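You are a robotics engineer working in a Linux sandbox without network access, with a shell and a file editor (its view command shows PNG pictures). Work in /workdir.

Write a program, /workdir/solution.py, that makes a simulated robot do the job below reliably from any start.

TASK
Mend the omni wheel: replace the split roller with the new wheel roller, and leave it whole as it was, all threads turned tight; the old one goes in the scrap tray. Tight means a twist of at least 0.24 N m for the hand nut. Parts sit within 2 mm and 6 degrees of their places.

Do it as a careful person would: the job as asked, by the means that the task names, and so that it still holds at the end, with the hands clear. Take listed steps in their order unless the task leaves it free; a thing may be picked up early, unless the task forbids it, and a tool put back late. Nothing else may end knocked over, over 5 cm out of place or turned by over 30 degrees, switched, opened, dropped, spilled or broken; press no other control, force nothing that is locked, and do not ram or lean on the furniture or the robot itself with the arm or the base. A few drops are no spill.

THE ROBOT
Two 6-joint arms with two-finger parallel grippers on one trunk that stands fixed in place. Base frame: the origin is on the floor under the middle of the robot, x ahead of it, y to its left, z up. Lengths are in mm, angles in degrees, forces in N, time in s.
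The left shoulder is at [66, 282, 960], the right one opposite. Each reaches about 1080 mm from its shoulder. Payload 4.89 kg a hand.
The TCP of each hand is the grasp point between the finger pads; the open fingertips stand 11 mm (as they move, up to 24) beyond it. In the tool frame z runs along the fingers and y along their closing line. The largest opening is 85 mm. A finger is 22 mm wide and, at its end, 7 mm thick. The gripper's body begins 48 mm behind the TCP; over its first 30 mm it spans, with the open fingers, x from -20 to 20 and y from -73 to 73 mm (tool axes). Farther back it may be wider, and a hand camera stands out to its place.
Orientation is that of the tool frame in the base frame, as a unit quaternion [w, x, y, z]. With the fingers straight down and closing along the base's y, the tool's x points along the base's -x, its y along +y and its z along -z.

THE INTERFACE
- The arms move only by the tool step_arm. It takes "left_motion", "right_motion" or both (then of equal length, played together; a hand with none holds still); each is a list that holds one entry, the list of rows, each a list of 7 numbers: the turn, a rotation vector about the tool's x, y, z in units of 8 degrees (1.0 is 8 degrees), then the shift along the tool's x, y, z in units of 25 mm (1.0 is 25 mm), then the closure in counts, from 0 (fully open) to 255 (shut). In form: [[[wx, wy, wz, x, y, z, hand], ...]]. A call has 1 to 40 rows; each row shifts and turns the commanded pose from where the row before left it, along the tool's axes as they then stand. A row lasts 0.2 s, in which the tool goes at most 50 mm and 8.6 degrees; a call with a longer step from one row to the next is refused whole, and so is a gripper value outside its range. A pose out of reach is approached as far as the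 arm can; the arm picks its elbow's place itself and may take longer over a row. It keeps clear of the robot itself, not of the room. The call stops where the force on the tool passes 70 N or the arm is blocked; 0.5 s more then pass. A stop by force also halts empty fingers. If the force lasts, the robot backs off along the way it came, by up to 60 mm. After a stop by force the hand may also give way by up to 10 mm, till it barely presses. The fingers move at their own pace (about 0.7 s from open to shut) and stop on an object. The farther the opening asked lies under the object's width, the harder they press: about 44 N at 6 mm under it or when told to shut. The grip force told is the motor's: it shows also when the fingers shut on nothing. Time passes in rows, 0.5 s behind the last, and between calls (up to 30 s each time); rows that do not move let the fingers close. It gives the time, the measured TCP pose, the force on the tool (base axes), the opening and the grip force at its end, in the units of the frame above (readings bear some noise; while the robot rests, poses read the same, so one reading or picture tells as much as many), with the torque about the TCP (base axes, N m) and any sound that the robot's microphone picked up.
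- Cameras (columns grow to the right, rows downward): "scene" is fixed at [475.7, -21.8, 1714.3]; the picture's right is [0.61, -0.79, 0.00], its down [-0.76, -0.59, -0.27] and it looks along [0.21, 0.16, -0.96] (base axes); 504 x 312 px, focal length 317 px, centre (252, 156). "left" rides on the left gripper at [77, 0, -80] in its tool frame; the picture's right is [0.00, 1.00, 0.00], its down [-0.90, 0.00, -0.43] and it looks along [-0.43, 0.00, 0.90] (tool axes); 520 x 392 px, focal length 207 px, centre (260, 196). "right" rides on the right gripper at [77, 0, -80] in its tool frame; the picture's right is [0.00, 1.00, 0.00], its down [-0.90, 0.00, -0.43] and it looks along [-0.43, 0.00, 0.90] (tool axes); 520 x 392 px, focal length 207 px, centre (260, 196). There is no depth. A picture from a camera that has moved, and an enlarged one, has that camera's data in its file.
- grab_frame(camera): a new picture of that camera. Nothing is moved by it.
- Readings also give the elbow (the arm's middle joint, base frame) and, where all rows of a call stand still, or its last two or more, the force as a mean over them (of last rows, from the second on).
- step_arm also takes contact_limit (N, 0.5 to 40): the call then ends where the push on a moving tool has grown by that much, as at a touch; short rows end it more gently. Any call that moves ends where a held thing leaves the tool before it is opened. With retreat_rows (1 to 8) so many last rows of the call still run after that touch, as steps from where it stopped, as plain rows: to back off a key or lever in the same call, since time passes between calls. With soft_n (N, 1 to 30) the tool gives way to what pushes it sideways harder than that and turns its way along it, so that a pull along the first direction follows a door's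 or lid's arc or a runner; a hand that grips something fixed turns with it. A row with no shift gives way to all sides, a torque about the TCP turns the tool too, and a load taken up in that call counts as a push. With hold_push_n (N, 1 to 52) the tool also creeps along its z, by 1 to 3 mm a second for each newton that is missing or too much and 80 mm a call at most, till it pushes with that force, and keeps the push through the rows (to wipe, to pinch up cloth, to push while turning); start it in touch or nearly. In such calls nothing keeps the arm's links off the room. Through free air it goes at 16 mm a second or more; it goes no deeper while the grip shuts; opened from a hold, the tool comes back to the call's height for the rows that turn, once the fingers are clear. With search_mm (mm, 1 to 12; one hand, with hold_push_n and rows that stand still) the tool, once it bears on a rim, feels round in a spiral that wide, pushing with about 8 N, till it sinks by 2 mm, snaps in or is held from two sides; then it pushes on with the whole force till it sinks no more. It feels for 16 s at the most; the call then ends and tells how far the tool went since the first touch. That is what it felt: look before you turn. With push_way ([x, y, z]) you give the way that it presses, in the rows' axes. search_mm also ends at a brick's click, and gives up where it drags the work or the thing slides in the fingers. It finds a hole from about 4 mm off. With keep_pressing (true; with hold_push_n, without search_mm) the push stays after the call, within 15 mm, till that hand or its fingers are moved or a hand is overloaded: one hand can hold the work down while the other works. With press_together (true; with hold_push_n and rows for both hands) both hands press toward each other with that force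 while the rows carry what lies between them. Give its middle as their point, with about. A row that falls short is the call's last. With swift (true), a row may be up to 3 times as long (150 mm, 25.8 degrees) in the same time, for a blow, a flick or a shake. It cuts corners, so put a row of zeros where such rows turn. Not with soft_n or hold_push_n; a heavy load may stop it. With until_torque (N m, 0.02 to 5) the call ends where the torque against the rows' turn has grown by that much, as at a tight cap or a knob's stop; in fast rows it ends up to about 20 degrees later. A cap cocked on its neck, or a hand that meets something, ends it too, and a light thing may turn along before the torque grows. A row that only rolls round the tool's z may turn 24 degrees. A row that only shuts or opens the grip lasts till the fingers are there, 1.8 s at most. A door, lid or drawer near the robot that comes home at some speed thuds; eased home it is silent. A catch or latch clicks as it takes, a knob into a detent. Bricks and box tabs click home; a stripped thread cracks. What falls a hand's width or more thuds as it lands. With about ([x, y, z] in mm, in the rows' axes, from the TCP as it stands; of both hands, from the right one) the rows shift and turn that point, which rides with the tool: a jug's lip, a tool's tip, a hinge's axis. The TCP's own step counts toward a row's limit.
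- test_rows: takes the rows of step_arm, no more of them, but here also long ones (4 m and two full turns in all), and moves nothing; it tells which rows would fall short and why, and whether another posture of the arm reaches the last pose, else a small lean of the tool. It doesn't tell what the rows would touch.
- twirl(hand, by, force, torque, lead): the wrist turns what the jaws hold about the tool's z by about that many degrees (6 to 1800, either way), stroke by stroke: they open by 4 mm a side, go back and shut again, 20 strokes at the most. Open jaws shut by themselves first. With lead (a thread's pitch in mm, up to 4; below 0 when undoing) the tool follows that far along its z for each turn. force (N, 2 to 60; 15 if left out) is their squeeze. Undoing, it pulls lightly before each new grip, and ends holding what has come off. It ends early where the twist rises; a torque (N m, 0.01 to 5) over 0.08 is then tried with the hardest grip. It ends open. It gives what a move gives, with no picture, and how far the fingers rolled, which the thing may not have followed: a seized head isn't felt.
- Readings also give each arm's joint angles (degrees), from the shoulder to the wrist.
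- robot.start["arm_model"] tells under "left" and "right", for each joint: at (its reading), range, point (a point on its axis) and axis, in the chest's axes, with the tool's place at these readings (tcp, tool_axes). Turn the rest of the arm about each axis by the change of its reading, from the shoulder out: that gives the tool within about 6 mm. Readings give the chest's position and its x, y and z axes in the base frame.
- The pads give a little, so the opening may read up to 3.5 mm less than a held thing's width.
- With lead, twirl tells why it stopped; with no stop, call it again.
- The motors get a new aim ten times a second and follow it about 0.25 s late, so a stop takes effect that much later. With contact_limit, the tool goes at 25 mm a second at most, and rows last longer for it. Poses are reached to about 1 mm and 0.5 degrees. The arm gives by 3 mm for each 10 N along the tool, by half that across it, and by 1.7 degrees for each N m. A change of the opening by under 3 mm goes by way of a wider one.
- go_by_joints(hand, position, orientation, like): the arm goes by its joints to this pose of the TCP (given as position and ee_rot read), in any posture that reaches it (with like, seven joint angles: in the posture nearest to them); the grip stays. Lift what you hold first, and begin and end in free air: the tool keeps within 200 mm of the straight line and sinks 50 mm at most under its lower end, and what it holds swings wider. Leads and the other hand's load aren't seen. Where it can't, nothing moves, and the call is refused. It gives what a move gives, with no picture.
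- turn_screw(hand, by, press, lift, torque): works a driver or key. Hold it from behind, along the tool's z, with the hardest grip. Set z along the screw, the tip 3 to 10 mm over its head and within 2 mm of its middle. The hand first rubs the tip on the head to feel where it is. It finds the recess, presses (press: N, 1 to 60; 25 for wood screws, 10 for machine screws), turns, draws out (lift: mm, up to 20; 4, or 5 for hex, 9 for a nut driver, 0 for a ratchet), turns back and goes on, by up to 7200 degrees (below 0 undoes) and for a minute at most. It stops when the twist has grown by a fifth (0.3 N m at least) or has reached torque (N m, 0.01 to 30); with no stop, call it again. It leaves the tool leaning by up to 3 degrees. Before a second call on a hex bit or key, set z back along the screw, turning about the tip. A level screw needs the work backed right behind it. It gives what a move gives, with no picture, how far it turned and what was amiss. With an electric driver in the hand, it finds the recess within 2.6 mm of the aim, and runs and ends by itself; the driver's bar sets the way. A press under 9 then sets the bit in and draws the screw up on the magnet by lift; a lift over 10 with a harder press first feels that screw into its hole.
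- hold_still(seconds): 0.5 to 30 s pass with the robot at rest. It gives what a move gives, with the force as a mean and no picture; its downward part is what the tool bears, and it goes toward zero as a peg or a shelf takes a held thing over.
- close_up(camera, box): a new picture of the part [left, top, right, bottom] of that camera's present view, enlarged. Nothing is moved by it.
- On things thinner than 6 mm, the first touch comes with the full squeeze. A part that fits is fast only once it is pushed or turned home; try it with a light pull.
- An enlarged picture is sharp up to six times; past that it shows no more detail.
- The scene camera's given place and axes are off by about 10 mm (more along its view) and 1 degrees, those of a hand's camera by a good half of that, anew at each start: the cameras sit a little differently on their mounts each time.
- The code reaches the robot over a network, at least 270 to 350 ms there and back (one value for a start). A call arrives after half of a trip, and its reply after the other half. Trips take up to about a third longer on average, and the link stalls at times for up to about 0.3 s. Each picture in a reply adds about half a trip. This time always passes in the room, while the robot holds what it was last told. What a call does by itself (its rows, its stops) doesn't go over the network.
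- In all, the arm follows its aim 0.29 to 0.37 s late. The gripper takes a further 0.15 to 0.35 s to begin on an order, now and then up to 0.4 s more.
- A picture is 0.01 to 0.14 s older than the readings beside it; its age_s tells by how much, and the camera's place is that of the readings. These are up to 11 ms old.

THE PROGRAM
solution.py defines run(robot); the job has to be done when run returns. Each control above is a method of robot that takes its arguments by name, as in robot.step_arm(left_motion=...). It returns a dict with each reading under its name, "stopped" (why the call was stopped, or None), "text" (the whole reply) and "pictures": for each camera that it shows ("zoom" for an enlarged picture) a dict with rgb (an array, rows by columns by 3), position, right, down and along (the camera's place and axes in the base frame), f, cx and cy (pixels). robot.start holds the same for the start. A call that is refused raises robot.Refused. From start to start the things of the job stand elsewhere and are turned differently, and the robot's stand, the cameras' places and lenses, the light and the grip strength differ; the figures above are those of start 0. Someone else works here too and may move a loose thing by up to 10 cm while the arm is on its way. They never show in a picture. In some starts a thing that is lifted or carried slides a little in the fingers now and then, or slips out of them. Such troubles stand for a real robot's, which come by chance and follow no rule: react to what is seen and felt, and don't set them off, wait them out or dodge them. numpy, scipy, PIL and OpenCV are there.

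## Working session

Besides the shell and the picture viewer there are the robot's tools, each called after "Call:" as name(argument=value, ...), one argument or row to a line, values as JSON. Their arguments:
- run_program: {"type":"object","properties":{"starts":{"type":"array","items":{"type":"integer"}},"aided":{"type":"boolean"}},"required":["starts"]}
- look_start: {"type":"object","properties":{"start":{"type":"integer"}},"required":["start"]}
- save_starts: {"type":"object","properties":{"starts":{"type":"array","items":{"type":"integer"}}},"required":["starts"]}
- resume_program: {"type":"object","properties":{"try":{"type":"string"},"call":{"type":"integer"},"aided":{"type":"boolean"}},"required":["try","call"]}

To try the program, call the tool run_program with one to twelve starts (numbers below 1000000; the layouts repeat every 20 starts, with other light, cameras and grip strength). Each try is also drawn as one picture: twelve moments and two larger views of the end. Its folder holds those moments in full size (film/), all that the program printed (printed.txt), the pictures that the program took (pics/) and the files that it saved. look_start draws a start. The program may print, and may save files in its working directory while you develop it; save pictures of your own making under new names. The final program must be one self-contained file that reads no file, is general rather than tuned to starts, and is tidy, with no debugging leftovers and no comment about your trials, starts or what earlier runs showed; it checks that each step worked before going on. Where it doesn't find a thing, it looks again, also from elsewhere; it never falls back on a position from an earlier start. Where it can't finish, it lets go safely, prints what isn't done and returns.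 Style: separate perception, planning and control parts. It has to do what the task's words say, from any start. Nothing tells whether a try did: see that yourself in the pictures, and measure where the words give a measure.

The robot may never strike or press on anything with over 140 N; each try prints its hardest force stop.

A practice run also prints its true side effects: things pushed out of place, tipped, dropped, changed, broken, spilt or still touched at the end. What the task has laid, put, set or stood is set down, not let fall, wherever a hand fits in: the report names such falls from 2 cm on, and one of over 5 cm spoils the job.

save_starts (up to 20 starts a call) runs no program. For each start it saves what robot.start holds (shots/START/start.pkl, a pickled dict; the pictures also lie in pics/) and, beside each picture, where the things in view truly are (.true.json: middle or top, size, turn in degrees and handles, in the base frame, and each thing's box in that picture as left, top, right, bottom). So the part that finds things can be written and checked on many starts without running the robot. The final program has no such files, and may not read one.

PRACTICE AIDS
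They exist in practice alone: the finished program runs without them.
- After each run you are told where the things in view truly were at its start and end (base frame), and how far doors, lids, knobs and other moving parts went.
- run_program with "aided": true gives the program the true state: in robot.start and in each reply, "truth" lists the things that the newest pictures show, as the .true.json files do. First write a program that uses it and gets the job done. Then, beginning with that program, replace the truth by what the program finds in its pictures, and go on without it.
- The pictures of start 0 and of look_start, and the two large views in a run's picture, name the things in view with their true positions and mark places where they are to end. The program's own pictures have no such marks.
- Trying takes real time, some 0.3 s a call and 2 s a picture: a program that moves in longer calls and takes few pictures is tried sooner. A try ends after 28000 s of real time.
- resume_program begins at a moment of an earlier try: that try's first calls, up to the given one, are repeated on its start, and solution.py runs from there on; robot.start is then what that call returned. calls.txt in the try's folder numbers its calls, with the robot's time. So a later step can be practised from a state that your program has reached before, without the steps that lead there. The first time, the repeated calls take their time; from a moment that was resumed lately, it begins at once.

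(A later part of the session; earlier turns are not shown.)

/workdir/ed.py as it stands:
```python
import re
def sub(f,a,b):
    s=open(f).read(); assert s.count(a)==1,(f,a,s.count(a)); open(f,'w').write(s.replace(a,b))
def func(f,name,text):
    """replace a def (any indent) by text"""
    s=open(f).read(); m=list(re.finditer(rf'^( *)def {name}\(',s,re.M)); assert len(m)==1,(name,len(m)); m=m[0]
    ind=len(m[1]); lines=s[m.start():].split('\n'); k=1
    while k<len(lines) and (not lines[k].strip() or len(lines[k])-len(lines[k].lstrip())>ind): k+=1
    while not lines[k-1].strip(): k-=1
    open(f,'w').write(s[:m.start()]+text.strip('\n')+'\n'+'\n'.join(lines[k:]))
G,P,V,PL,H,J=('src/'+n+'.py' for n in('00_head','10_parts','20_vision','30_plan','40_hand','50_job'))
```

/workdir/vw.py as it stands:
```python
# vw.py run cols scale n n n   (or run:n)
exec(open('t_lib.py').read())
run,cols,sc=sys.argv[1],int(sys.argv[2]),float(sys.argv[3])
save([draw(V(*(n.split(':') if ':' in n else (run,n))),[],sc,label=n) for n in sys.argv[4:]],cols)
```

Call:
run_program(
  starts=[20,22,23,24,29,30,32,35,36,37,38,39],
  aided=true,
)

```text
start 20: the program ran to its end; ended at 55 s after 26 calls; force stops 0; side effects: none; picture: runs/020_start20/film.png
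truly, at the start (base frame, mm): wheel roller middle [775.0, -17.0, 764.0], turned 0.0 degrees; wheel roller middle [819.0, 1.0, 764.0], turned 45.0 degrees; wheel roller middle [837.0, 45.0, 764.0], turned 90.0 degrees; wheel roller middle [819.0, 89.0, 764.0], turned 135.0 degrees; wheel roller middle [775.0, 107.0, 764.0], turned -180.0 degrees; wheel roller middle [731.0, 89.0, 764.0], turned -135.0 degrees; wheel roller middle [713.0, 45.0, 764.0], turned -90.0 degrees; wheel roller middle [629.0, 93.0, 757.0], turned -107.0 degrees; wheel cover middle [775.0, 45.0, 776.0], turned -90.0 degrees; drive sprocket middle [775.0, 45.0, 793.0], turned -90.0 degrees; hand nut middle [775.0, 45.0, 808.0], turned -90.0 degrees; hub cap middle [775.0, 45.0, 824.0], turned -90.0 degrees; split roller middle [731.0, 1.0, 764.0], turned -45.0 degrees; omni scrap top [688.0, -124.0, 744.0], turned 63.0 degrees; scrap tray middle [688.0, -124.0, 753.0], turned 63.0 degrees; roller cradle middle [630.0, 93.0, 749.0], turned -107.0 degrees
truly, at the end (base frame, mm): wheel roller middle [775.0, -17.0, 764.0], turned 0.0 degrees; wheel roller middle [819.0, 1.0, 764.0], turned 45.0 degrees; wheel roller middle [837.0, 45.0, 764.0], turned 90.0 degrees; wheel roller middle [819.0, 89.0, 764.0], turned 135.0 degrees; wheel roller middle [775.0, 107.0, 764.0], turned 180.0 degrees; wheel roller middle [731.0, 89.0, 764.0], turned -135.0 degrees; wheel roller middle [713.0, 45.0, 764.0], turned -90.0 degrees; wheel roller middle [629.0, 93.0, 757.0], turned -107.0 degrees; wheel cover middle [775.0, 45.0, 776.0], turned -90.0 degrees; drive sprocket middle [775.0, 45.0, 793.0], turned -90.0 degrees; hand nut middle [775.0, 45.0, 808.0], turned -90.0 degrees; hub cap middle [775.0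, 45.0, 824.0], turned -90.0 degrees; split roller middle [731.0, 1.0, 764.0], turned -45.0 degrees; omni scrap top [688.0, -124.0, 744.0], turned 63.0 degrees
stopped because the left arm can't reach [ 755.  -15. 1100.]
not done: find the wheel, the new roller and the tray; take off the hub cap; take off the hand nut; take off the sprocket; take off the cover; put the split roller in the scrap tray; fit the new roller; put back the cover; put back the sprocket; screw the hand nut tight; push on the hub cap; check the wheel and the tray
sim time 55.1 calls 26 looks 10

start 22: the program ran to its end; ended at 868 s after 355 calls; force stops 0; side effects: none; picture: runs/020_start22/film.png
truly, at the start (base frame, mm): wheel roller middle [536.0, 6.0, 764.0], turned -45.0 degrees; wheel roller middle [580.0, -13.0, 764.0], turned 0.0 degrees; wheel roller middle [624.0, 6.0, 764.0], turned 45.0 degrees; wheel roller middle [642.0, 49.0, 764.0], turned 90.0 degrees; wheel roller middle [624.0, 93.0, 764.0], turned 135.0 degrees; wheel roller middle [580.0, 111.0, 764.0], turned 180.0 degrees; wheel roller middle [536.0, 93.0, 764.0], turned -135.0 degrees; wheel roller middle [622.0, 220.0, 757.0], turned -170.0 degrees; wheel cover middle [580.0, 49.0, 776.0], turned -135.0 degrees; drive sprocket middle [580.0, 49.0, 793.0], turned -135.0 degrees; hand nut middle [580.0, 49.0, 808.0], turned -135.0 degrees; hub cap middle [580.0, 49.0, 824.0], turned -135.0 degrees; split roller middle [518.0, 49.0, 764.0], turned -90.0 degrees; omni scrap top [491.0, -120.0, 744.0], turned -149.0 degrees; roller cradle middle [622.0, 219.0, 749.0], turned -170.0 degrees; wheel hub middle [580.0, 49.0, 789.0], turned -135.0 degrees
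truly, at the end (base frame, mm): wheel roller middle [535.0, 7.0, 764.0], turned -47.0 degrees; wheel roller middle [578.0, -13.0, 764.0], turned -2.0 degrees; wheel roller middle [622.0, 4.0, 764.0], turned 43.0 degrees; wheel roller middle [642.0, 47.0, 764.0], turned 88.0 degrees; wheel roller middle [625.0, 92.0, 764.0], turned 133.0 degrees; wheel roller middle [582.0, 112.0, 764.0], turned 178.0 degrees; wheel roller middle [538.0, 95.0, 764.0], turned -136.0 degrees; wheel roller middle [518.0, 51.0, 764.0], turned 88.0 degrees; wheel cover middle [580.0, 49.0, 776.0], turned -137.0 degrees; drive sprocket middle [580.0, 50.0, 793.0], turned -137.0 degrees; hand nut middle [580.0, 49.0, 808.0], turned -61.0 degrees; hub cap middle [580.0, 49.0, 824.0], turned -20.0 degrees; split roller middle [485.0, -114.0, 755.0], turned -54.0 degrees; omni scrap top [490.0, -120.0, 744.0], turned -149.0 degrees; roller cradle middle [622.0, 220.0, 749.0], turned -170.0 degrees
done: find the wheel, the new roller and the tray
done: take off the hub cap
done: take off the hand nut
done: take off the sprocket
done: take off the cover
done: put the split roller in the scrap tray
done: fit the new roller
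done: put back the cover
done: put back the sprocket
done: screw the hand nut tight
done: push on the hub cap
done: check the wheel and the tray
sim time 867.6 calls 355 looks 59

start 23: the program ran to its end; ended at 525 s after 219 calls; force stops 0; side effects: none; picture: runs/020_start23/film.png
truly, at the start (base frame, mm): wheel roller middle [536.0, 6.0, 764.0], turned -45.0 degrees; wheel roller middle [580.0, -13.0, 764.0], turned 0.0 degrees; wheel roller middle [624.0, 6.0, 764.0], turned 45.0 degrees; wheel roller middle [642.0, 49.0, 764.0], turned 90.0 degrees; wheel roller middle [624.0, 93.0, 764.0], turned 135.0 degrees; wheel roller middle [580.0, 111.0, 764.0], turned 180.0 degrees; wheel roller middle [536.0, 93.0, 764.0], turned -135.0 degrees; wheel roller middle [734.0, 131.0, 757.0], turned -124.0 degrees; wheel cover middle [580.0, 49.0, 776.0], turned -135.0 degrees; drive sprocket middle [580.0, 49.0, 793.0], turned -135.0 degrees; hand nut middle [580.0, 49.0, 808.0], turned -135.0 degrees; hub cap middle [580.0, 49.0, 824.0], turned -135.0 degrees; split roller middle [518.0, 49.0, 764.0], turned -90.0 degrees; omni scrap top [385.0, -25.0, 744.0], turned -137.0 degrees; wheel leaflet middle [859.0, -195.0, 873.0], turned -132.0 degrees; wheel hub middle [580.0, 49.0, 789.0], turned -135.0 degrees
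truly, at the end (base frame, mm): wheel roller middle [537.0, 5.0, 764.0], turned -44.0 degrees; wheel roller middle [581.0, -13.0, 764.0], turned 1.0 degrees; wheel roller middle [625.0, 6.0, 764.0], turned 46.0 degrees; wheel roller middle [642.0, 51.0, 764.0], turned 91.0 degrees; wheel roller middle [623.0, 94.0, 764.0], turned 136.0 degrees; wheel roller middle [579.0, 112.0, 764.0], turned -179.0 degrees; wheel roller middle [536.0, 93.0, 764.0], turned -134.0 degrees; wheel roller middle [518.0, 48.0, 764.0], turned 91.0 degrees; wheel cover middle [707.0, -29.0, 749.0], turned -141.0 degrees; drive sprocket middle [536.0, -75.0, 748.0], turned -145.0 degrees; hand nut middle [632.0, 169.0, 747.0], turned -26.0 degrees; hub cap middle [552.0, 177.0, 747.0], turned -15.0 degrees; split roller middle [379.0, -21.0, 755.0], turned -42.0 degrees; omni scrap top [385.0, -25.0, 744.0], turned -137.0 degrees
done: find the wheel, the new roller and the tray
done: take off the hub cap
done: take off the hand nut
done: take off the sprocket
done: take off the cover
done: put the split roller in the scrap tray
done: fit the new roller
stopped because the left arm can't reach [ 692.  -38. 1101.]
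not done: put back the cover; put back the sprocket; screw the hand nut tight; push on the hub cap; check the wheel and the tray
sim time 525.0 calls 219 looks 43

start 24: the program ran to its end; ended at 621 s after 246 calls; force stops 0; side effects: none; picture: runs/020_start24/film.png
truly, at the start (base frame, mm): wheel roller middle [607.0, 6.0, 764.0], turned -45.0 degrees; wheel roller middle [651.0, -13.0, 764.0], turned 0.0 degrees; wheel roller middle [694.0, 6.0, 764.0], turned 45.0 degrees; wheel roller middle [713.0, 49.0, 764.0], turned 90.0 degrees; wheel roller middle [694.0, 93.0, 764.0], turned 135.0 degrees; wheel roller middle [651.0, 111.0, 764.0], turned 180.0 degrees; wheel roller middle [607.0, 93.0, 764.0], turned -135.0 degrees; wheel roller middle [809.0, 108.0, 757.0], turned -142.0 degrees; wheel cover middle [651.0, 49.0, 776.0], turned -135.0 degrees; drive sprocket middle [651.0, 49.0, 793.0], turned -135.0 degrees; hand nut middle [651.0, 49.0, 808.0], turned -135.0 degrees; hub cap middle [651.0, 49.0, 824.0], turned -135.0 degrees; split roller middle [589.0, 49.0, 764.0], turned -90.0 degrees; omni scrap top [469.0, -17.0, 744.0], turned -108.0 degrees; scrap tray middle [469.0, -17.0, 753.0], turned -108.0 degrees; wheel hub middle [651.0, 49.0, 789.0], turned -135.0 degrees
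truly, at the end (base frame, mm): wheel roller middle [608.0, 4.0, 764.0], turned -43.0 degrees; wheel roller middle [652.0, -12.0, 764.0], turned 2.0 degrees; wheel roller middle [696.0, 7.0, 764.0], turned 47.0 degrees; wheel roller middle [712.0, 52.0, 764.0], turned 92.0 degrees; wheel roller middle [693.0, 94.0, 764.0], turned 137.0 degrees; wheel roller middle [648.0, 112.0, 764.0], turned -178.0 degrees; wheel roller middle [605.0, 92.0, 764.0], turned -133.0 degrees; wheel roller middle [579.0, 48.0, 751.0], turned 90.0 degrees; wheel cover middle [635.0, -114.0, 749.0], turned -145.0 degrees; drive sprocket middle [771.0, -2.0, 748.0], turned -134.0 degrees; hand nut middle [704.0, 168.0, 747.0], turned -25.0 degrees; hub cap middle [623.0, 177.0, 747.0], turned -11.0 degrees; split roller middle [466.0, -15.0, 755.0], turned -18.0 degrees; omni scrap top [469.0, -17.0, 744.0], turned -108.0 degrees
done: find the wheel, the new roller and the tray
done: take off the hub cap
done: take off the hand nut
done: take off the sprocket
done: take off the cover
done: put the split roller in the scrap tray
stopped because the new roller won't go into its forks
not done: fit the new roller; put back the cover; put back the sprocket; screw the hand nut tight; push on the hub cap; check the wheel and the tray
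sim time 620.6 calls 246 looks 53

start 29: the program ran to its end; ended at 535 s after 222 calls; force stops 0; side effects: none; picture: runs/020_start29/film.png
truly, at the start (base frame, mm): wheel roller middle [642.0, 41.0, 764.0], turned -45.0 degrees; wheel roller middle [686.0, 23.0, 764.0], turned 0.0 degrees; wheel roller middle [730.0, 41.0, 764.0], turned 45.0 degrees; wheel roller middle [748.0, 85.0, 764.0], turned 90.0 degrees; wheel roller middle [730.0, 129.0, 764.0], turned 135.0 degrees; wheel roller middle [686.0, 147.0, 764.0], turned 180.0 degrees; wheel roller middle [642.0, 129.0, 764.0], turned -135.0 degrees; wheel roller middle [813.0, 162.0, 757.0], turned -126.0 degrees; wheel cover middle [686.0, 85.0, 776.0], turned -135.0 degrees; drive sprocket middle [686.0, 85.0, 793.0], turned -135.0 degrees; hand nut middle [686.0, 85.0, 808.0], turned -135.0 degrees; hub cap middle [686.0, 85.0, 824.0], turned -135.0 degrees; split roller middle [624.0, 85.0, 764.0], turned -90.0 degrees; omni scrap top [562.0, -52.0, 744.0], turned -132.0 degrees; scrap tray middle [562.0, -52.0, 753.0], turned -132.0 degrees; wheel hub middle [686.0, 85.0, 789.0], turned -135.0 degrees
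truly, at the end (base frame, mm): wheel roller middle [643.0, 40.0, 764.0], turned -44.0 degrees; wheel roller middle [687.0, 23.0, 764.0], turned 1.0 degrees; wheel roller middle [731.0, 42.0, 764.0], turned 46.0 degrees; wheel roller middle [748.0, 86.0, 764.0], turned 91.0 degrees; wheel roller middle [729.0, 129.0, 764.0], turned 136.0 degrees; wheel roller middle [685.0, 147.0, 764.0], turned -179.0 degrees; wheel roller middle [641.0, 128.0, 764.0], turned -134.0 degrees; wheel roller middle [624.0, 84.0, 764.0], turned 92.0 degrees; wheel cover middle [686.0, 85.0, 776.0], turned -134.0 degrees; drive sprocket middle [813.0, -35.0, 748.0], turned -130.0 degrees; hand nut middle [737.0, -35.0, 747.0], turned -40.0 degrees; hub cap middle [546.0, 100.0, 747.0], turned -17.0 degrees; split roller middle [557.0, -47.0, 755.0], turned -42.0 degrees; omni scrap top [562.0, -52.0, 744.0], turned -132.0 degrees; wheel leaflet middle [912.0, -150.0, 873.0], turned -122.0 degrees; wheel hub middle [686.0, 85.0, 789.0], turned -134.0 degrees
done: find the wheel, the new roller and the tray
done: take off the hub cap
done: take off the hand nut
done: take off the sprocket
done: take off the cover
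done: put the split roller in the scrap tray
done: fit the new roller
done: put back the cover
stopped because the left arm can't reach [ 785.  -28. 1101.]
not done: put back the sprocket; screw the hand nut tight; push on the hub cap; check the wheel and the tray
while withdrawing: the left arm can't reach [ 420.  400. 1095.]
sim time 535.3 calls 222 looks 45

start 30: the program ran to its end; ended at 820 s after 343 calls; force stops 0; side effects: none; picture: runs/020_start30/film.png
truly, at the start (base frame, mm): wheel roller middle [501.0, 41.0, 764.0], turned -45.0 degrees; wheel roller middle [544.0, 23.0, 764.0], turned 0.0 degrees; wheel roller middle [588.0, 41.0, 764.0], turned 45.0 degrees; wheel roller middle [606.0, 85.0, 764.0], turned 90.0 degrees; wheel roller middle [588.0, 129.0, 764.0], turned 135.0 degrees; wheel roller middle [544.0, 147.0, 764.0], turned 180.0 degrees; wheel roller middle [501.0, 129.0, 764.0], turned -135.0 degrees; wheel roller middle [638.0, 165.0, 757.0], turned -118.0 degrees; wheel cover middle [544.0, 85.0, 776.0], turned -135.0 degrees; drive sprocket middle [544.0, 85.0, 793.0], turned -135.0 degrees; hand nut middle [544.0, 85.0, 808.0], turned -135.0 degrees; hub cap middle [544.0, 85.0, 824.0], turned -135.0 degrees; split roller middle [482.0, 85.0, 764.0], turned -90.0 degrees; omni scrap top [395.0, -2.0, 744.0], turned 148.0 degrees; folded t-shirt middle [786.0, 323.0, 771.0], turned -134.0 degrees; folded t-shirt middle [786.0, 327.0, 750.0], turned -136.0 degrees
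truly, at the end (base frame, mm): wheel roller middle [499.0, 42.0, 764.0], turned -47.0 degrees; wheel roller middle [543.0, 23.0, 764.0], turned -1.0 degrees; wheel roller middle [587.0, 40.0, 764.0], turned 44.0 degrees; wheel roller middle [606.0, 83.0, 764.0], turned 88.0 degrees; wheel roller middle [589.0, 127.0, 764.0], turned 133.0 degrees; wheel roller middle [546.0, 147.0, 764.0], turned 178.0 degrees; wheel roller middle [502.0, 130.0, 764.0], turned -137.0 degrees; wheel roller middle [482.0, 86.0, 764.0], turned 88.0 degrees; wheel cover middle [544.0, 85.0, 776.0], turned -137.0 degrees; drive sprocket middle [544.0, 85.0, 793.0], turned -137.0 degrees; hand nut middle [544.0, 85.0, 808.0], turned -62.0 degrees; hub cap middle [544.0, 85.0, 824.0], turned -20.0 degrees; split roller middle [384.0, 6.0, 755.0], turned -126.0 degrees; omni scrap top [395.0, -2.0, 744.0], turned 148.0 degrees
done: find the wheel, the new roller and the tray
done: take off the hub cap
done: take off the hand nut
done: take off the sprocket
done: take off the cover
done: put the split roller in the scrap tray
done: fit the new roller
done: put back the cover
done: put back the sprocket
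done: screw the hand nut tight
done: push on the hub cap
done: check the wheel and the tray
sim time 819.4 calls 343 looks 57

start 32: the program ran to its end; ended at 831 s after 345 calls; force stops 0; side effects: none; picture: runs/020_start32/film.png
truly, at the start (base frame, mm): wheel roller middle [536.0, 76.0, 764.0], turned -45.0 degrees; wheel roller middle [580.0, 58.0, 764.0], turned 0.0 degrees; wheel roller middle [624.0, 76.0, 764.0], turned 45.0 degrees; wheel roller middle [642.0, 120.0, 764.0], turned 90.0 degrees; wheel roller middle [624.0, 164.0, 764.0], turned 135.0 degrees; wheel roller middle [580.0, 182.0, 764.0], turned 180.0 degrees; wheel roller middle [536.0, 164.0, 764.0], turned -135.0 degrees; wheel roller middle [645.0, 227.0, 757.0], turned -142.0 degrees; wheel cover middle [580.0, 120.0, 776.0], turned -135.0 degrees; drive sprocket middle [580.0, 120.0, 793.0], turned -135.0 degrees; hand nut middle [580.0, 120.0, 808.0], turned -135.0 degrees; hub cap middle [580.0, 120.0, 824.0], turned -135.0 degrees; split roller middle [518.0, 120.0, 764.0], turned -90.0 degrees; omni scrap top [467.0, -34.0, 744.0], turned -145.0 degrees; wheel leaflet middle [804.0, -76.0, 873.0], turned -141.0 degrees; roller cradle middle [646.0, 226.0, 749.0], turned -142.0 degrees
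truly, at the end (base frame, mm): wheel roller middle [534.0, 78.0, 764.0], turned -47.0 degrees; wheel roller middle [577.0, 58.0, 764.0], turned -2.0 degrees; wheel roller middle [622.0, 75.0, 764.0], turned 43.0 degrees; wheel roller middle [642.0, 118.0, 764.0], turned 88.0 degrees; wheel roller middle [625.0, 163.0, 764.0], turned 133.0 degrees; wheel roller middle [582.0, 182.0, 764.0], turned 178.0 degrees; wheel roller middle [537.0, 165.0, 764.0], turned -137.0 degrees; wheel roller middle [518.0, 122.0, 764.0], turned 88.0 degrees; wheel cover middle [580.0, 120.0, 776.0], turned -138.0 degrees; drive sprocket middle [580.0, 120.0, 793.0], turned -138.0 degrees; hand nut middle [580.0, 120.0, 808.0], turned -53.0 degrees; hub cap middle [580.0, 120.0, 824.0], turned -21.0 degrees; split roller middle [465.0, -30.0, 755.0], turned -54.0 degrees; omni scrap top [467.0, -34.0, 744.0], turned -145.0 degrees
done: find the wheel, the new roller and the tray
done: take off the hub cap
done: take off the hand nut
done: take off the sprocket
done: take off the cover
done: put the split roller in the scrap tray
done: fit the new roller
done: put back the cover
done: put back the sprocket
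done: screw the hand nut tight
done: push on the hub cap
done: check the wheel and the tray
sim time 831.1 calls 345 looks 57

start 35: the program ran to its end; ended at 828 s after 343 calls; force stops 0; side effects: none; picture: runs/020_start35/film.png
truly, at the start (base frame, mm): wheel roller middle [571.0, 41.0, 764.0], turned -45.0 degrees; wheel roller middle [615.0, 23.0, 764.0], turned 0.0 degrees; wheel roller middle [659.0, 41.0, 764.0], turned 45.0 degrees; wheel roller middle [677.0, 85.0, 764.0], turned 90.0 degrees; wheel roller middle [659.0, 129.0, 764.0], turned 135.0 degrees; wheel roller middle [615.0, 147.0, 764.0], turned 180.0 degrees; wheel roller middle [571.0, 129.0, 764.0], turned -135.0 degrees; wheel roller middle [549.0, 193.0, 757.0], turned -148.0 degrees; wheel cover middle [615.0, 85.0, 776.0], turned -135.0 degrees; drive sprocket middle [615.0, 85.0, 793.0], turned -135.0 degrees; hand nut middle [615.0, 85.0, 808.0], turned -135.0 degrees; hub cap middle [615.0, 85.0, 824.0], turned -135.0 degrees; split roller middle [553.0, 85.0, 764.0], turned -90.0 degrees; omni scrap top [528.0, -64.0, 744.0], turned -154.0 degrees; roller cradle middle [549.0, 193.0, 749.0], turned -148.0 degrees; folded t-shirt middle [857.0, 323.0, 771.0], turned -134.0 degrees
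truly, at the end (base frame, mm): wheel roller middle [570.0, 42.0, 764.0], turned -47.0 degrees; wheel roller middle [613.0, 23.0, 764.0], turned -2.0 degrees; wheel roller middle [658.0, 39.0, 764.0], turned 43.0 degrees; wheel roller middle [677.0, 83.0, 764.0], turned 88.0 degrees; wheel roller middle [660.0, 127.0, 764.0], turned 133.0 degrees; wheel roller middle [617.0, 147.0, 764.0], turned 178.0 degrees; wheel roller middle [573.0, 130.0, 764.0], turned -137.0 degrees; wheel roller middle [553.0, 86.0, 764.0], turned 88.0 degrees; wheel cover middle [615.0, 85.0, 776.0], turned -137.0 degrees; drive sprocket middle [615.0, 85.0, 793.0], turned -137.0 degrees; hand nut middle [615.0, 85.0, 808.0], turned -58.0 degrees; hub cap middle [615.0, 85.0, 824.0], turned -28.0 degrees; split roller middle [526.0, -63.0, 755.0], turned -66.0 degrees; omni scrap top [528.0, -64.0, 744.0], turned -154.0 degrees; roller cradle middle [549.0, 193.0, 749.0], turned -148.0 degrees
done: find the wheel, the new roller and the tray
done: take off the hub cap
done: take off the hand nut
done: take off the sprocket
done: take off the cover
done: put the split roller in the scrap tray
done: fit the new roller
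done: put back the cover
done: put back the sprocket
done: screw the hand nut tight
done: push on the hub cap
done: check the wheel and the tray
sim time 827.9 calls 343 looks 57

start 36: the program ran to its end; ended at 127 s after 51 calls; force stops 0; side effects: omni hub tipped; omni hub was pushed out of place; omni cover is still touched; picture: runs/020_start36/film.png
truly, at the start (base frame, mm): wheel roller middle [536.0, 6.0, 764.0], turned -45.0 degrees; wheel roller middle [580.0, -13.0, 764.0], turned 0.0 degrees; wheel roller middle [624.0, 6.0, 764.0], turned 45.0 degrees; wheel roller middle [642.0, 49.0, 764.0], turned 90.0 degrees; wheel roller middle [624.0, 93.0, 764.0], turned 135.0 degrees; wheel roller middle [580.0, 111.0, 764.0], turned 180.0 degrees; wheel roller middle [536.0, 93.0, 764.0], turned -135.0 degrees; wheel roller middle [619.0, 244.0, 757.0], turned -115.0 degrees; wheel cover middle [580.0, 49.0, 776.0], turned -135.0 degrees; drive sprocket middle [580.0, 49.0, 793.0], turned -135.0 degrees; hand nut middle [580.0, 49.0, 808.0], turned -135.0 degrees; hub cap middle [580.0, 49.0, 824.0], turned -135.0 degrees; split roller middle [518.0, 49.0, 764.0], turned -90.0 degrees; omni scrap top [505.0, -107.0, 744.0], turned 111.0 degrees; wheel leaflet middle [817.0, -156.0, 873.0], turned -131.0 degrees; roller cradle middle [620.0, 244.0, 749.0], turned -115.0 degrees
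truly, at the end (base frame, mm): wheel roller middle [365.0, -399.0, 1104.0], turned -90.0 degrees; wheel roller middle [377.0, -443.0, 1091.0], turned -55.0 degrees; wheel roller middle [408.0, -462.0, 1060.0], turned 0.0 degrees; wheel roller middle [439.0, -444.0, 1029.0], turned 55.0 degrees; wheel roller middle [452.0, -400.0, 1016.0], turned 90.0 degrees; wheel roller middle [439.0, -356.0, 1029.0], turned 125.0 degrees; wheel roller middle [408.0, -337.0, 1060.0], turned 180.0 degrees; wheel roller middle [619.0, 244.0, 757.0], turned -115.0 degrees; wheel cover middle [416.0, -400.0, 1069.0], turned 180.0 degrees; drive sprocket middle [428.0, -400.0, 1081.0], turned 180.0 degrees; hand nut middle [439.0, -400.0, 1091.0], turned 180.0 degrees; hub cap middle [451.0, -400.0, 1103.0], turned 180.0 degrees; split roller middle [378.0, -355.0, 1091.0], turned -125.0 degrees; omni scrap top [505.0, -107.0, 744.0], turned 111.0 degrees; wheel hub middle [426.0, -400.0, 1078.0], turned 180.0 degrees; roller cradle middle [620.0, 244.0, 749.0], turned -115.0 degrees
done: find the wheel, the new roller and the tray
the helping hand is not on the cover; looking for it
stopped because the wheel is not on its stand as it was
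not done: take off the hub cap; take off the hand nut; take off the sprocket; take off the cover; put the split roller in the scrap tray; fit the new roller; put back the cover; put back the sprocket; screw the hand nut tight; push on the hub cap; check the wheel and the tray
sim time 126.7 calls 51 looks 18

start 37: the program ran to its end; ended at 815 s after 339 calls; force stops 0; side effects: none; picture: runs/020_start37/film.png
truly, at the start (base frame, mm): wheel roller middle [536.0, 6.0, 764.0], turned -45.0 degrees; wheel roller middle [580.0, -13.0, 764.0], turned 0.0 degrees; wheel roller middle [624.0, 6.0, 764.0], turned 45.0 degrees; wheel roller middle [642.0, 49.0, 764.0], turned 90.0 degrees; wheel roller middle [624.0, 93.0, 764.0], turned 135.0 degrees; wheel roller middle [580.0, 111.0, 764.0], turned 180.0 degrees; wheel roller middle [536.0, 93.0, 764.0], turned -135.0 degrees; wheel roller middle [750.0, 116.0, 757.0], turned -107.0 degrees; wheel cover middle [580.0, 49.0, 776.0], turned -135.0 degrees; drive sprocket middle [580.0, 49.0, 793.0], turned -135.0 degrees; hand nut middle [580.0, 49.0, 808.0], turned -135.0 degrees; hub cap middle [580.0, 49.0, 824.0], turned -135.0 degrees; split roller middle [518.0, 49.0, 764.0], turned -90.0 degrees; omni scrap top [506.0, -100.0, 744.0], turned -103.0 degrees; folded t-shirt middle [821.0, 287.0, 771.0], turned -134.0 degrees; wheel leaflet middle [830.0, -168.0, 873.0], turned -129.0 degrees
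truly, at the end (base frame, mm): wheel roller middle [535.0, 7.0, 764.0], turned -47.0 degrees; wheel roller middle [578.0, -13.0, 764.0], turned -2.0 degrees; wheel roller middle [622.0, 4.0, 764.0], turned 43.0 degrees; wheel roller middle [642.0, 47.0, 764.0], turned 88.0 degrees; wheel roller middle [625.0, 92.0, 764.0], turned 133.0 degrees; wheel roller middle [581.0, 111.0, 764.0], turned 178.0 degrees; wheel roller middle [537.0, 94.0, 764.0], turned -137.0 degrees; wheel roller middle [518.0, 51.0, 764.0], turned 88.0 degrees; wheel cover middle [580.0, 50.0, 776.0], turned -137.0 degrees; drive sprocket middle [580.0, 49.0, 793.0], turned -137.0 degrees; hand nut middle [580.0, 50.0, 808.0], turned -61.0 degrees; hub cap middle [580.0, 50.0, 824.0], turned -22.0 degrees; split roller middle [500.0, -97.0, 755.0], turned -18.0 degrees; omni scrap top [506.0, -100.0, 744.0], turned -103.0 degrees
done: find the wheel, the new roller and the tray
done: take off the hub cap
done: take off the hand nut
done: take off the sprocket
done: take off the cover
done: put the split roller in the scrap tray
done: fit the new roller
done: put back the cover
done: put back the sprocket
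done: screw the hand nut tight
done: push on the hub cap
done: check the wheel and the tray
sim time 814.4 calls 339 looks 57

start 38: the program ran to its end; ended at 853 s after 353 calls; force stops 0; side effects: none; picture: runs/020_start38/film.png
truly, at the start (base frame, mm): wheel roller middle [642.0, -30.0, 764.0], turned -45.0 degrees; wheel roller middle [686.0, -48.0, 764.0], turned 0.0 degrees; wheel roller middle [730.0, -30.0, 764.0], turned 45.0 degrees; wheel roller middle [748.0, 14.0, 764.0], turned 90.0 degrees; wheel roller middle [730.0, 58.0, 764.0], turned 135.0 degrees; wheel roller middle [686.0, 76.0, 764.0], turned 180.0 degrees; wheel roller middle [642.0, 58.0, 764.0], turned -135.0 degrees; wheel roller middle [729.0, 191.0, 757.0], turned -134.0 degrees; wheel cover middle [686.0, 14.0, 776.0], turned -135.0 degrees; drive sprocket middle [686.0, 14.0, 793.0], turned -135.0 degrees; hand nut middle [686.0, 14.0, 808.0], turned -135.0 degrees; hub cap middle [686.0, 14.0, 824.0], turned -135.0 degrees; split roller middle [624.0, 14.0, 764.0], turned -90.0 degrees; omni scrap top [626.0, -137.0, 744.0], turned -33.0 degrees; roller cradle middle [729.0, 190.0, 749.0], turned -134.0 degrees; scrap tray middle [626.0, -137.0, 753.0], turned -33.0 degrees
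truly, at the end (base frame, mm): wheel roller middle [641.0, -29.0, 764.0], turned -47.0 degrees; wheel roller middle [684.0, -48.0, 764.0], turned -2.0 degrees; wheel roller middle [728.0, -31.0, 764.0], turned 43.0 degrees; wheel roller middle [748.0, 13.0, 764.0], turned 89.0 degrees; wheel roller middle [731.0, 57.0, 764.0], turned 133.0 degrees; wheel roller middle [687.0, 76.0, 764.0], turned 178.0 degrees; wheel roller middle [643.0, 59.0, 764.0], turned -137.0 degrees; wheel roller middle [624.0, 16.0, 764.0], turned 88.0 degrees; wheel cover middle [686.0, 14.0, 776.0], turned -137.0 degrees; drive sprocket middle [686.0, 14.0, 793.0], turned -137.0 degrees; hand nut middle [686.0, 14.0, 808.0], turned -60.0 degrees; hub cap middle [686.0, 14.0, 824.0], turned -17.0 degrees; split roller middle [615.0, -131.0, 755.0], turned 54.0 degrees; omni scrap top [625.0, -137.0, 744.0], turned -33.0 degrees
done: find the wheel, the new roller and the tray
done: take off the hub cap
done: take off the hand nut
done: take off the sprocket
done: take off the cover
done: put the split roller in the scrap tray
done: fit the new roller
done: put back the cover
done: put back the sprocket
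done: screw the hand nut tight
done: push on the hub cap
done: check the wheel and the tray
sim time 853.1 calls 353 looks 64

start 39: the program ran to its end; ended at 833 s after 342 calls; force stops 0; side effects: none; picture: runs/020_start39/film.png
truly, at the start (base frame, mm): wheel roller middle [501.0, 41.0, 764.0], turned -45.0 degrees; wheel roller middle [544.0, 23.0, 764.0], turned 0.0 degrees; wheel roller middle [588.0, 41.0, 764.0], turned 45.0 degrees; wheel roller middle [606.0, 85.0, 764.0], turned 90.0 degrees; wheel roller middle [588.0, 129.0, 764.0], turned 135.0 degrees; wheel roller middle [544.0, 147.0, 764.0], turned 180.0 degrees; wheel roller middle [501.0, 129.0, 764.0], turned -135.0 degrees; wheel roller middle [728.0, 144.0, 757.0], turned -145.0 degrees; wheel cover middle [544.0, 85.0, 776.0], turned -135.0 degrees; drive sprocket middle [544.0, 85.0, 793.0], turned -135.0 degrees; hand nut middle [544.0, 85.0, 808.0], turned -135.0 degrees; hub cap middle [544.0, 85.0, 824.0], turned -135.0 degrees; split roller middle [482.0, 85.0, 764.0], turned -90.0 degrees; omni scrap top [439.0, -29.0, 744.0], turned -116.0 degrees; folded t-shirt middle [786.0, 323.0, 771.0], turned -134.0 degrees; scrap tray middle [439.0, -29.0, 753.0], turned -116.0 degrees
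truly, at the end (base frame, mm): wheel roller middle [499.0, 43.0, 764.0], turned -46.0 degrees; wheel roller middle [543.0, 23.0, 764.0], turned -2.0 degrees; wheel roller middle [587.0, 40.0, 764.0], turned 43.0 degrees; wheel roller middle [607.0, 83.0, 764.0], turned 88.0 degrees; wheel roller middle [590.0, 128.0, 764.0], turned 133.0 degrees; wheel roller middle [547.0, 147.0, 764.0], turned 178.0 degrees; wheel roller middle [502.0, 130.0, 764.0], turned -137.0 degrees; wheel roller middle [482.0, 87.0, 764.0], turned 88.0 degrees; wheel cover middle [544.0, 85.0, 776.0], turned -137.0 degrees; drive sprocket middle [544.0, 85.0, 793.0], turned -137.0 degrees; hand nut middle [544.0, 85.0, 808.0], turned -59.0 degrees; hub cap middle [544.0, 85.0, 824.0], turned -23.0 degrees; split roller middle [434.0, -22.0, 755.0], turned -30.0 degrees; omni scrap top [439.0, -28.0, 744.0], turned -116.0 degrees
done: find the wheel, the new roller and the tray
done: take off the hub cap
done: take off the hand nut
done: take off the sprocket
done: take off the cover
done: put the split roller in the scrap tray
done: fit the new roller
done: put back the cover
done: put back the sprocket
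done: screw the hand nut tight
done: push on the hub cap
done: check the wheel and the tray
sim time 832.6 calls 342 looks 57
```

```bash
cd /workdir
python ev.py 020; python lg.py 020_start36 35 48 2 | cut -c1-200; python lg.py 020_start29 216 230 2 | grep '^[0-9]* [0-9.]* \.' | cut -c1-330; grep -E '^ +(25|26) ' runs/020_start20/log.txt | cut -c1-420
```

```text
start20 T=0.04 25:!!overlook the left arm can't reach [ 755.  -15. 1100.]
start22 T=0.44 214:short new roller 3.09
start23 T=0.07 215:notseen cover | 218:!!overlook the left arm can't reach [ 692.  -38. 1101.]
start24 T=0.10 201:short new roller 4.0 | 207:short new roller 4.2 | 213:short new roller 6.29 | 217:seen new roller d[-0.7 -0.4 -0.9] t10.3 | 221:short new roller 10.94 | 227:short new roller 11.14 | 233:short new roller 5.04 | 239:short new roller 5.84 | 241:!!fit_roller the new roller won't go into its forks | 243:short new roller 17.0
start29 T=0.08 220:notseen sprocket | 221:!!overlook the left arm can't reach [ 785.  -28. 1101.]
start30 T=0.56 
start32 T=0.50 222:short cover 4.59 | 223:spiral
start35 T=0.53 
start36 T=0.04 43:!!hold_wheel_down the helping hand is not on the cover | 50:!!look_at_wheel the wheel is not on its stand as it was
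start37 T=0.44 
start38 T=0.46 192:seen new roller d[0.5 0.1 0. ] t7.7 | 198:short new roller 2.62 | 204:short new roller 10.32 | 210:short new roller 10.52
start39 T=0.46 
35 84.2 . l18 g148 p=[578.1 47.9 880. ] y-23.3 F=[-0.3 -0.3 0.5] Tz=-0.01 w=35.4
36 84.2 @ view 16 [579.93 49.45 772.3 ] 88 TRUE wheel cover [580.0, 49.0, 776.0] y-135.0 t0
36 84.2 > measure_hub view16
36 84.2 < measure_hub => True
36 84.2 < look_at_wheel => view16
36 84.2 < measure_on_shaft view16 hub cap <[579.98 49.3 816.8 ] y-179.9 t0.0> => <[579.98 49.3 816.8 ] y178.4 t0.0>
36 84.2 < find_in_wheel => <[579.98 49.3 816.8 ] y178.4 t0.0>
36 84.2 > pull_cap
36 84.2 > hold_wheel_down
37 89.9 . l20 g148 p=[577.7 50.6 999.8] y-135.0 F=[ 0.4 0. -0.3] Tz=0.02 w=35.4
38 94.7 . r19 g64 p=[572.1 41.9 807. ] y45.1 F=[-0.1 -0.4 0.2] Tz=-0.01 w=64.3
39 96.0 . r1 g64 {push1} p=[570.8 40.5 803.2] y45.0 F=[-0.9 -0.2 0. ] Tz=-0.01 w=64.3
40 97.2 . r1 g64 {push1} p=[569.8 39.8 802.1] y45.1 F=[-0.4 0.6 0. ] Tz=0.02 w=64.3
41 98.4 . r1 g64 {push1} p=[571.2 39.7 803.2] y45.1 F=[ 0.6 -0.8 0.3] Tz=0.0 w=64.3
42 101.6 . r10 g64 {push4} p=[571.2 39.6 794.3] y44.9 F=[-0.1 -0.7 3.3] Tz=0.0 w=64.3
43 104.6 . r6 g64 {push18, 'keep_pressing': True} p=[571.6 40.6 790.2] y45.0 F=[0.2 3.5 7.1] Tz=-0.08 w=71.3
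43 104.6 !! hold_wheel_down Mishap the helping hand is not on the cover
43 104.6 !! pull_cap Mishap the helping hand is not on the cover
43 104.6 !! take Mishap the helping hand is not on the cover
43 104.6 > recover hub cap
44 106.0 . l2 g148 p=[577.6 50.8 999.9] y-135.0 F=[ 0.2 -0.5 0.6] Tz=-0.01 w=35.4
44 106.0 > let_wheel_go
45 107.7 . l3 g148 p=[577.6 50.8 999.9] y-135.0 F=[ 0.2 -0.2 -0.1] Tz=-0.02 w=35.4
46 113.3 . r23 g64 p=[ 418.3 -399.7 1087.1] y-0.2 F=[ 0.7 0.2 -4.1] Tz=-0.01 w=70.7
46 113.3 > find_in_wheel hub cap
46 113.3 > look_at_wheel (0, 20)
47 118.3 . l20 g148 p=[577.8 50.8 878.7] y-23.4 F=[-0.3 0.1 0.4] Tz=0.0 w=35.4
48 118.3 @ view 17 [579.98 49.3 772.3 ] 88 TRUE scrap tray [505.0, -107.0, 753.0] y111.0 t0
48 118.3 > measure_hub view17
48 118.3 < measure_hub => False
216 523.0 . l1 g100 p=[685.3 84.9 799.2] y-17.8 F=[-0.8 -0.3 -0.1] Tz=0.0 w=52.3
217 525.5 . l8 g100 p=[680.9 83.8 881.9] y-17.1 F=[-0.1 0.7 0. ] Tz=0.02 w=52.3
219 529.8 . l10 g130 p=[807.5 35.1 809.4] y-18.1 F=[ 1.1 -0.1 1.1] Tz=-0.04 w=42.4
221 534.1 . l19 g130 p=[ 787.1 -20.9 1068. ] y60.2 F=[-0.3 0.6 -1. ] Tz=-0.01 w=42.4 left hand out of reach, approached as far as the arm can: row 14 (row 14: joint 3 at its end (1 is at the shoulder)
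222 535.3 . l17 g130 p=[ 784.6 -19.9 1077.2] y60.2 F=[ 0.9 -0.6 0.1] Tz=0.02 w=42.4 left hand out of reach, approached as far as the arm can: row 1 (row 1: joint 3 at its end (1 is at the shoulder); s
  25   51.0       . l28 g244  p=[ 783.7   80.2 1098.4] y-67.2 F=[-0.5  0.9  0.2] Tz=-0.01 w=3.6 left hand out of reach, approached as far as the arm can: row 8 (row 8: joint 3 at its end (1 is at the shoulder); short by 6.0 mm and 8.0 degrees)
  25   51.0     !! overlook Failure the left arm can't reach [ 755.  -15. 1100.]
  25   51.0   !! search Failure the left arm can't reach [ 755.  -15. 1100.]
  25   51.0 !! survey Failure the left arm can't reach [ 755.  -15. 1100.]
  25   51.0 > withdraw 
  25   51.0   > let_wheel_go 
  26   55.1   . l15 g244  p=[ 419.1  398.3 1097.2] y-0.1 F=[ 0.  -0.2 -0.2] Tz=-0.01 w=3.6
```

```bash
cd /workdir && n=$(grep -m1 "> locate new roller" runs/020_start24/log.txt | awk '{print $1}'); python lg.py 020_start24 $n 400 1 | cut -c1-150 | grep -v "> bring" | head -64; grep -h "< calibrate" runs/020_start*/log.txt | sed 's/.*=>//' | awk 'NR%2==0'
```

```text
190 462.3 @ view 37 [465.23 -15.2 740. ] 130 TRUE scrap tray [469.0, -17.0, 753.0] y-108.0 t0
190 462.3 < match_part (view37) scrap tray [465.23 -15.2 740. ] 60 2.00 => (0.78, <[466.16 -16.26 740. ] y72.0 t0.0>)
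190 462.3 < match_part (view37) split roller [466.16 -16.26 755. ] 45 1.00 => (0.64, <[468.87 -15.55 755. ] y168.0 t0.0>)
190 462.3 < scrap_in_tray => True
190 462.3 > shift new roller fit_roller
190 462.3 > locate new roller
191 467.2 . l16 g169 p=[809.9 109. 818. ] y36.2 F=[ 0.5 -0.3 0.9] Tz=-0.04 w=28.7
192 467.2 @ view 38 [809.06 108.64 757. ] 47.29 TRUE wheel roller [809.0, 108.0, 757.0] y-142.0 t15
192 467.2 < match_part (view38) new roller [809.06 108.64 757. ] 22 1.00 => (0.96, <[809.76 108.34 757. ] y36.0 t0.0>)
192 467.2 < measure_part view38 new roller <[809.06 108.64 757. ] y36.0 t0.0> 22 => <[808.8 107.42 757. ] y38.0 t0.0>
193 470.4 . l7 g169 p=[808.3 107.3 820. ] y37.7 F=[-0.2 -0.1 0.1] Tz=-0.03 w=28.7
194 473.2 . l9 g169 {'contact_limit': 5} p=[807.5 107. 779.6] y38.1 F=[-0.8 0.5 -0.1] Tz=0.02 w=28.7
196 476.1 . l1 g255 p=[808.9 107.8 778.3] y38.1 F=[-0.2 -0.1 -0.1] Tz=-0.01 w=21.2
197 478.7 . l8 g255 {push6} p=[808.8 107.6 798.8] y38.1 F=[-0.8 0.2 -0.1] Tz=0.02 w=21.2
197 478.7 > fit_roller new roller
198 484.9 . l26 g255 p=[589.4 47.8 814.5] y-88.4 F=[-0.5 0.3 0.1] Tz=0.03 w=21.2
199 484.9 @ view 39 [589.12 48.16 793.2 ] 33.29 HELD wheel roller intool [ 0.2 -0.3 22.5] y92.0 t12
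199 484.9 < measure_held view39 new roller <[589.12 48.16 793.2 ] y-88.4 t0.2> => <[589.66 48.68 793.2 ] y-87.3 t0.2>
200 484.9 @ view 40 [625.7 48.94 767. ] 75 HELD wheel roller intool [ 0.2 -0.3 22.5] y92.0 t12
201 494.3 . l35 g255 {push2.5} p=[588.7 47.2 789.3] y-89.3 F=[1.4 0. 1.8] Tz=0.05 w=21.2
201 494.3 < lower => 4.00
202 496.3 . l5 g255 {push6} p=[588.5 47.4 801.2] y-89.4 F=[ 0.5 1.3 -0.1] Tz=0.02 w=21.2
203 499.1 . l9 g255 {push6} p=[588.2 47.2 822.5] y-89.4 F=[-0.4 -0.3 0.3] Tz=0.0 w=21.2
204 501.5 . l7 g255 p=[589.9 47.5 813. ] y-89.9 F=[ 0. -0.2 -0.7] Tz=0.01 w=21.2
205 501.5 @ view 41 [590.3 48.25 791.7 ] 33.29 HELD wheel roller intool [-0.4 0.1 23. ] y90.0 t11
205 501.5 < measure_held view41 new roller <[590.3 48.25 791.7 ] y-88.9 t0.3> => <[590.54 48.1 791.7 ] y-88.7 t0.3>
206 501.5 @ view 42 [625.4 48.88 767. ] 75 HELD wheel roller intool [-0.4 0.1 23. ] y90.0 t11
207 510.4 . l33 g255 {push2.5} p=[588.8 47.2 789.5] y-89.4 F=[0.3 0.2 3.1] Tz=0.1 w=21.2
207 510.4 < lower => 4.20
208 512.5 . l5 g255 {push6} p=[588.2 47. 799.7] y-89.4 F=[-0.2 -0.3 0.1] Tz=0.0 w=21.2
209 515.3 . l9 g255 {push6} p=[587.8 47.2 820.5] y-89.4 F=[ 0.4 -0.3 0.2] Tz=-0.01 w=21.2
210 517.7 . l7 g255 p=[587.4 47.1 813. ] y-89.4 F=[0.1 0.2 0.1] Tz=-0.01 w=21.2
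211 517.7 @ view 43 [587.91 47.83 791.7 ] 33.29 HELD wheel roller intool [-0.1 0.7 22. ] y91.0 t12
211 517.7 < measure_held view43 new roller <[587.91 47.83 791.7 ] y-88.2 t0.2> => <[587.92 47.87 791.69] y-88.6 t0.2>
212 517.7 @ view 44 [625.42 48.88 767. ] 75 HELD wheel roller intool [-0.1 0.7 22. ] y91.0 t12
213 526.6 . l33 g255 {push2.5} p=[587.5 46.9 791.6] y-88.9 F=[0.5 3.2 1.5] Tz=0.02 w=21.2
213 526.6 < lower => 6.29
214 528.6 . l5 g255 {push6} p=[587.7 47. 802.3] y-88.9 F=[ 0.3 -0.2 -0.4] Tz=0.02 w=21.2
215 531.2 . l8 g255 {push6} p=[587.6 47.2 821.1] y-88.9 F=[ 0.2 0.2 -0.1] Tz=0.01 w=21.2
216 533.7 . l7 g255 p=[589.2 47. 814. ] y-88.9 F=[ 0.3 -0.3 -1. ] Tz=0.02 w=21.2
217 533.7 @ view 45 [589.71 47.77 792.69] 33.29 HELD wheel roller intool [-0. -0.1 22. ] y91.0 t12
217 533.7 < measure_held view45 new roller <[589.71 47.77 792.69] y-88.0 t0.2> => <[589.04 47.4 791.82] y-89.0 t10.3>
218 537.0 . l8 g255 p=[586.5 47.3 813.4] y-88.3 F=[-1.1 0.8 -0.9] Tz=0.01 w=21.2
219 537.0 @ view 46 [590.38 47.16 791.56] 33.29 HELD wheel roller intool [ 0.2 -0.5 22.7] y91.0 t2
219 537.0 < measure_held view46 new roller <[590.38 47.16 791.56] y-88.4 t0.2> => <[590.49 47.31 791.56] y-88.2 t0.2>
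220 537.0 @ view 47 [625.58 48.71 767. ] 75 HELD wheel roller intool [ 0.2 -0.5 22.7] y91.0 t2
221 545.8 . l33 g255 {push2.5} p=[585.7 47.1 796.8] y-88.3 F=[0.3 1.6 2.6] Tz=-0.02 w=21.2
221 545.8 < lower => 10.94
222 547.8 . l5 g255 {push6} p=[586.3 46.6 810.5] y-88.3 F=[ 0. -0.7 -0.9] Tz=0.03 w=21.2
223 549.8 . l5 g255 {push6} p=[586. 46.9 822. ] y-88.3 F=[ 0. -0.3 0.1] Tz=0.02 w=21.2
224 552.2 . l7 g255 p=[586.1 47.1 814.1] y-87.7 F=[ 0.3 0.3 -0.2] Tz=-0.04 w=21.2
225 552.2 @ view 48 [589.84 47.19 792.21] 33.29 HELD wheel roller intool [-0.7 0.1 22.5] y92.0 t3
225 552.2 < measure_held view48 new roller <[589.84 47.19 792.21] y-87.6 t0.4> => <[589.77 47.17 792.21] y-87.7 t0.4>
226 552.2 @ view 49 [625.42 48.58 767. ] 75 HELD wheel roller intool [-0.7 0.1 22.5] y92.0 t3
227 561.3 . l34 g255 {push2.5} p=[586.3 47.3 797. ] y-88.1 F=[-1.1 2.2 1.9] Tz=0.01 w=21.2
227 561.3 < lower => 11.14
228 563.4 . l5 g255 {push6} p=[585.9 47. 809.7] y-88.3 F=[-1.1 0.2 -1. ] Tz=-0.03 w=21.2
229 565.4 . l5 g255 {push6} p=[585.7 47. 821.2] y-88.3 F=[0.2 0. 0.1] Tz=-0.01 w=21.2
230 567.8 . l7 g255 p=[586.4 48.2 814.3] y-87.8 F=[ 0.1 0.7 -0.4] Tz=0.01 w=21.2
231 567.8 @ view 50 [590.32 48.2 792.45] 33.29 HELD wheel roller intool [ 0.3 -0.4 22.6] y92.0 t2
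231 567.8 < measure_held view50 new roller <[590.32 48.2 792.45] y-87.9 t0.2> => <[590.26 47.94 792.45] y-87.8 t0.2>
232 567.8 @ view 51 [625.29 48.79 767. ] 75 HELD wheel roller intool [ 0.3 -0.4 22.6] y92.0 t2
233 576.8 . l34 g255 {push2.5} p=[586.1 48.2 790.9] y-88.2 F=[-0.8 -0.4 1.7] Tz=0.02 w=21.2
233 576.8 < lower => 5.04
 ([ 9.04  4.86  2.5   0.54 -0.22 -0.46], <[775.08  45.26 766.8 ] y0.1 t0.0>, 0.94) [0.3s]
 ([-0.33  5.55 -2.82 -0.34  0.1  -0.18], <[579.64  49.8  767.2 ] y-0.2 t0.0>, 0.92) [0.2s]
 ([-1.61  1.54  5.38  0.04 -0.46  0.49], <[579.84  49.78 767.1 ] y-0.3 t0.0>, 0.94) [0.2s]
 ([ 3.57 -1.04 -1.54 -0.09  0.55  0.25], <[650.52  49.55 767.  ] y-0.0 t0.0>, 0.93) [0.1s]
 ([ 1.55  2.35  7.07  0.25 -0.44 -0.02], <[685.48  84.84 767.2 ] y-0.1 t0.0>, 0.93) [0.2s]
 ([ 4.92 -0.21 15.91 -0.17  0.12 -0.3 ], <[544.22  84.84 767.  ] y-0.1 t0.0>, 0.94) [0.2s]
 ([ 2.37  5.09  5.02 -0.17  0.42 -0.02], <[579.99 120.16 767.  ] y0.1 t0.0>, 0.93) [0.2s]
 ([ 1.8   0.53  8.85 -0.04  0.25 -0.28], <[615.07  84.98 767.  ] y0.1 t0.0>, 0.94) [0.3s]
 ([-3.93  5.11  5.95 -0.09  0.54 -0.36], <[579.93  49.45 767.3 ] y0.0 t0.0>, 0.94) [0.2s]
 ([ 2.68  0.1  -1.59 -0.44 -0.13  0.26], <[579.65  49.86 767.1 ] y0.0 t0.0>, 0.92) [0.2s]
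 ([ 0.55 -2.18  4.94 -0.42  0.38  0.37], <[685.94  14.13 767.2 ] y-0.1 t0.0>, 0.91) [0.2s]
 ([-6.16 -0.84 -7.46 -0.81  0.28 -0.65], <[544.71  84.84 767.3 ] y-0.1 t0.0>, 0.90) [0.2s]
```

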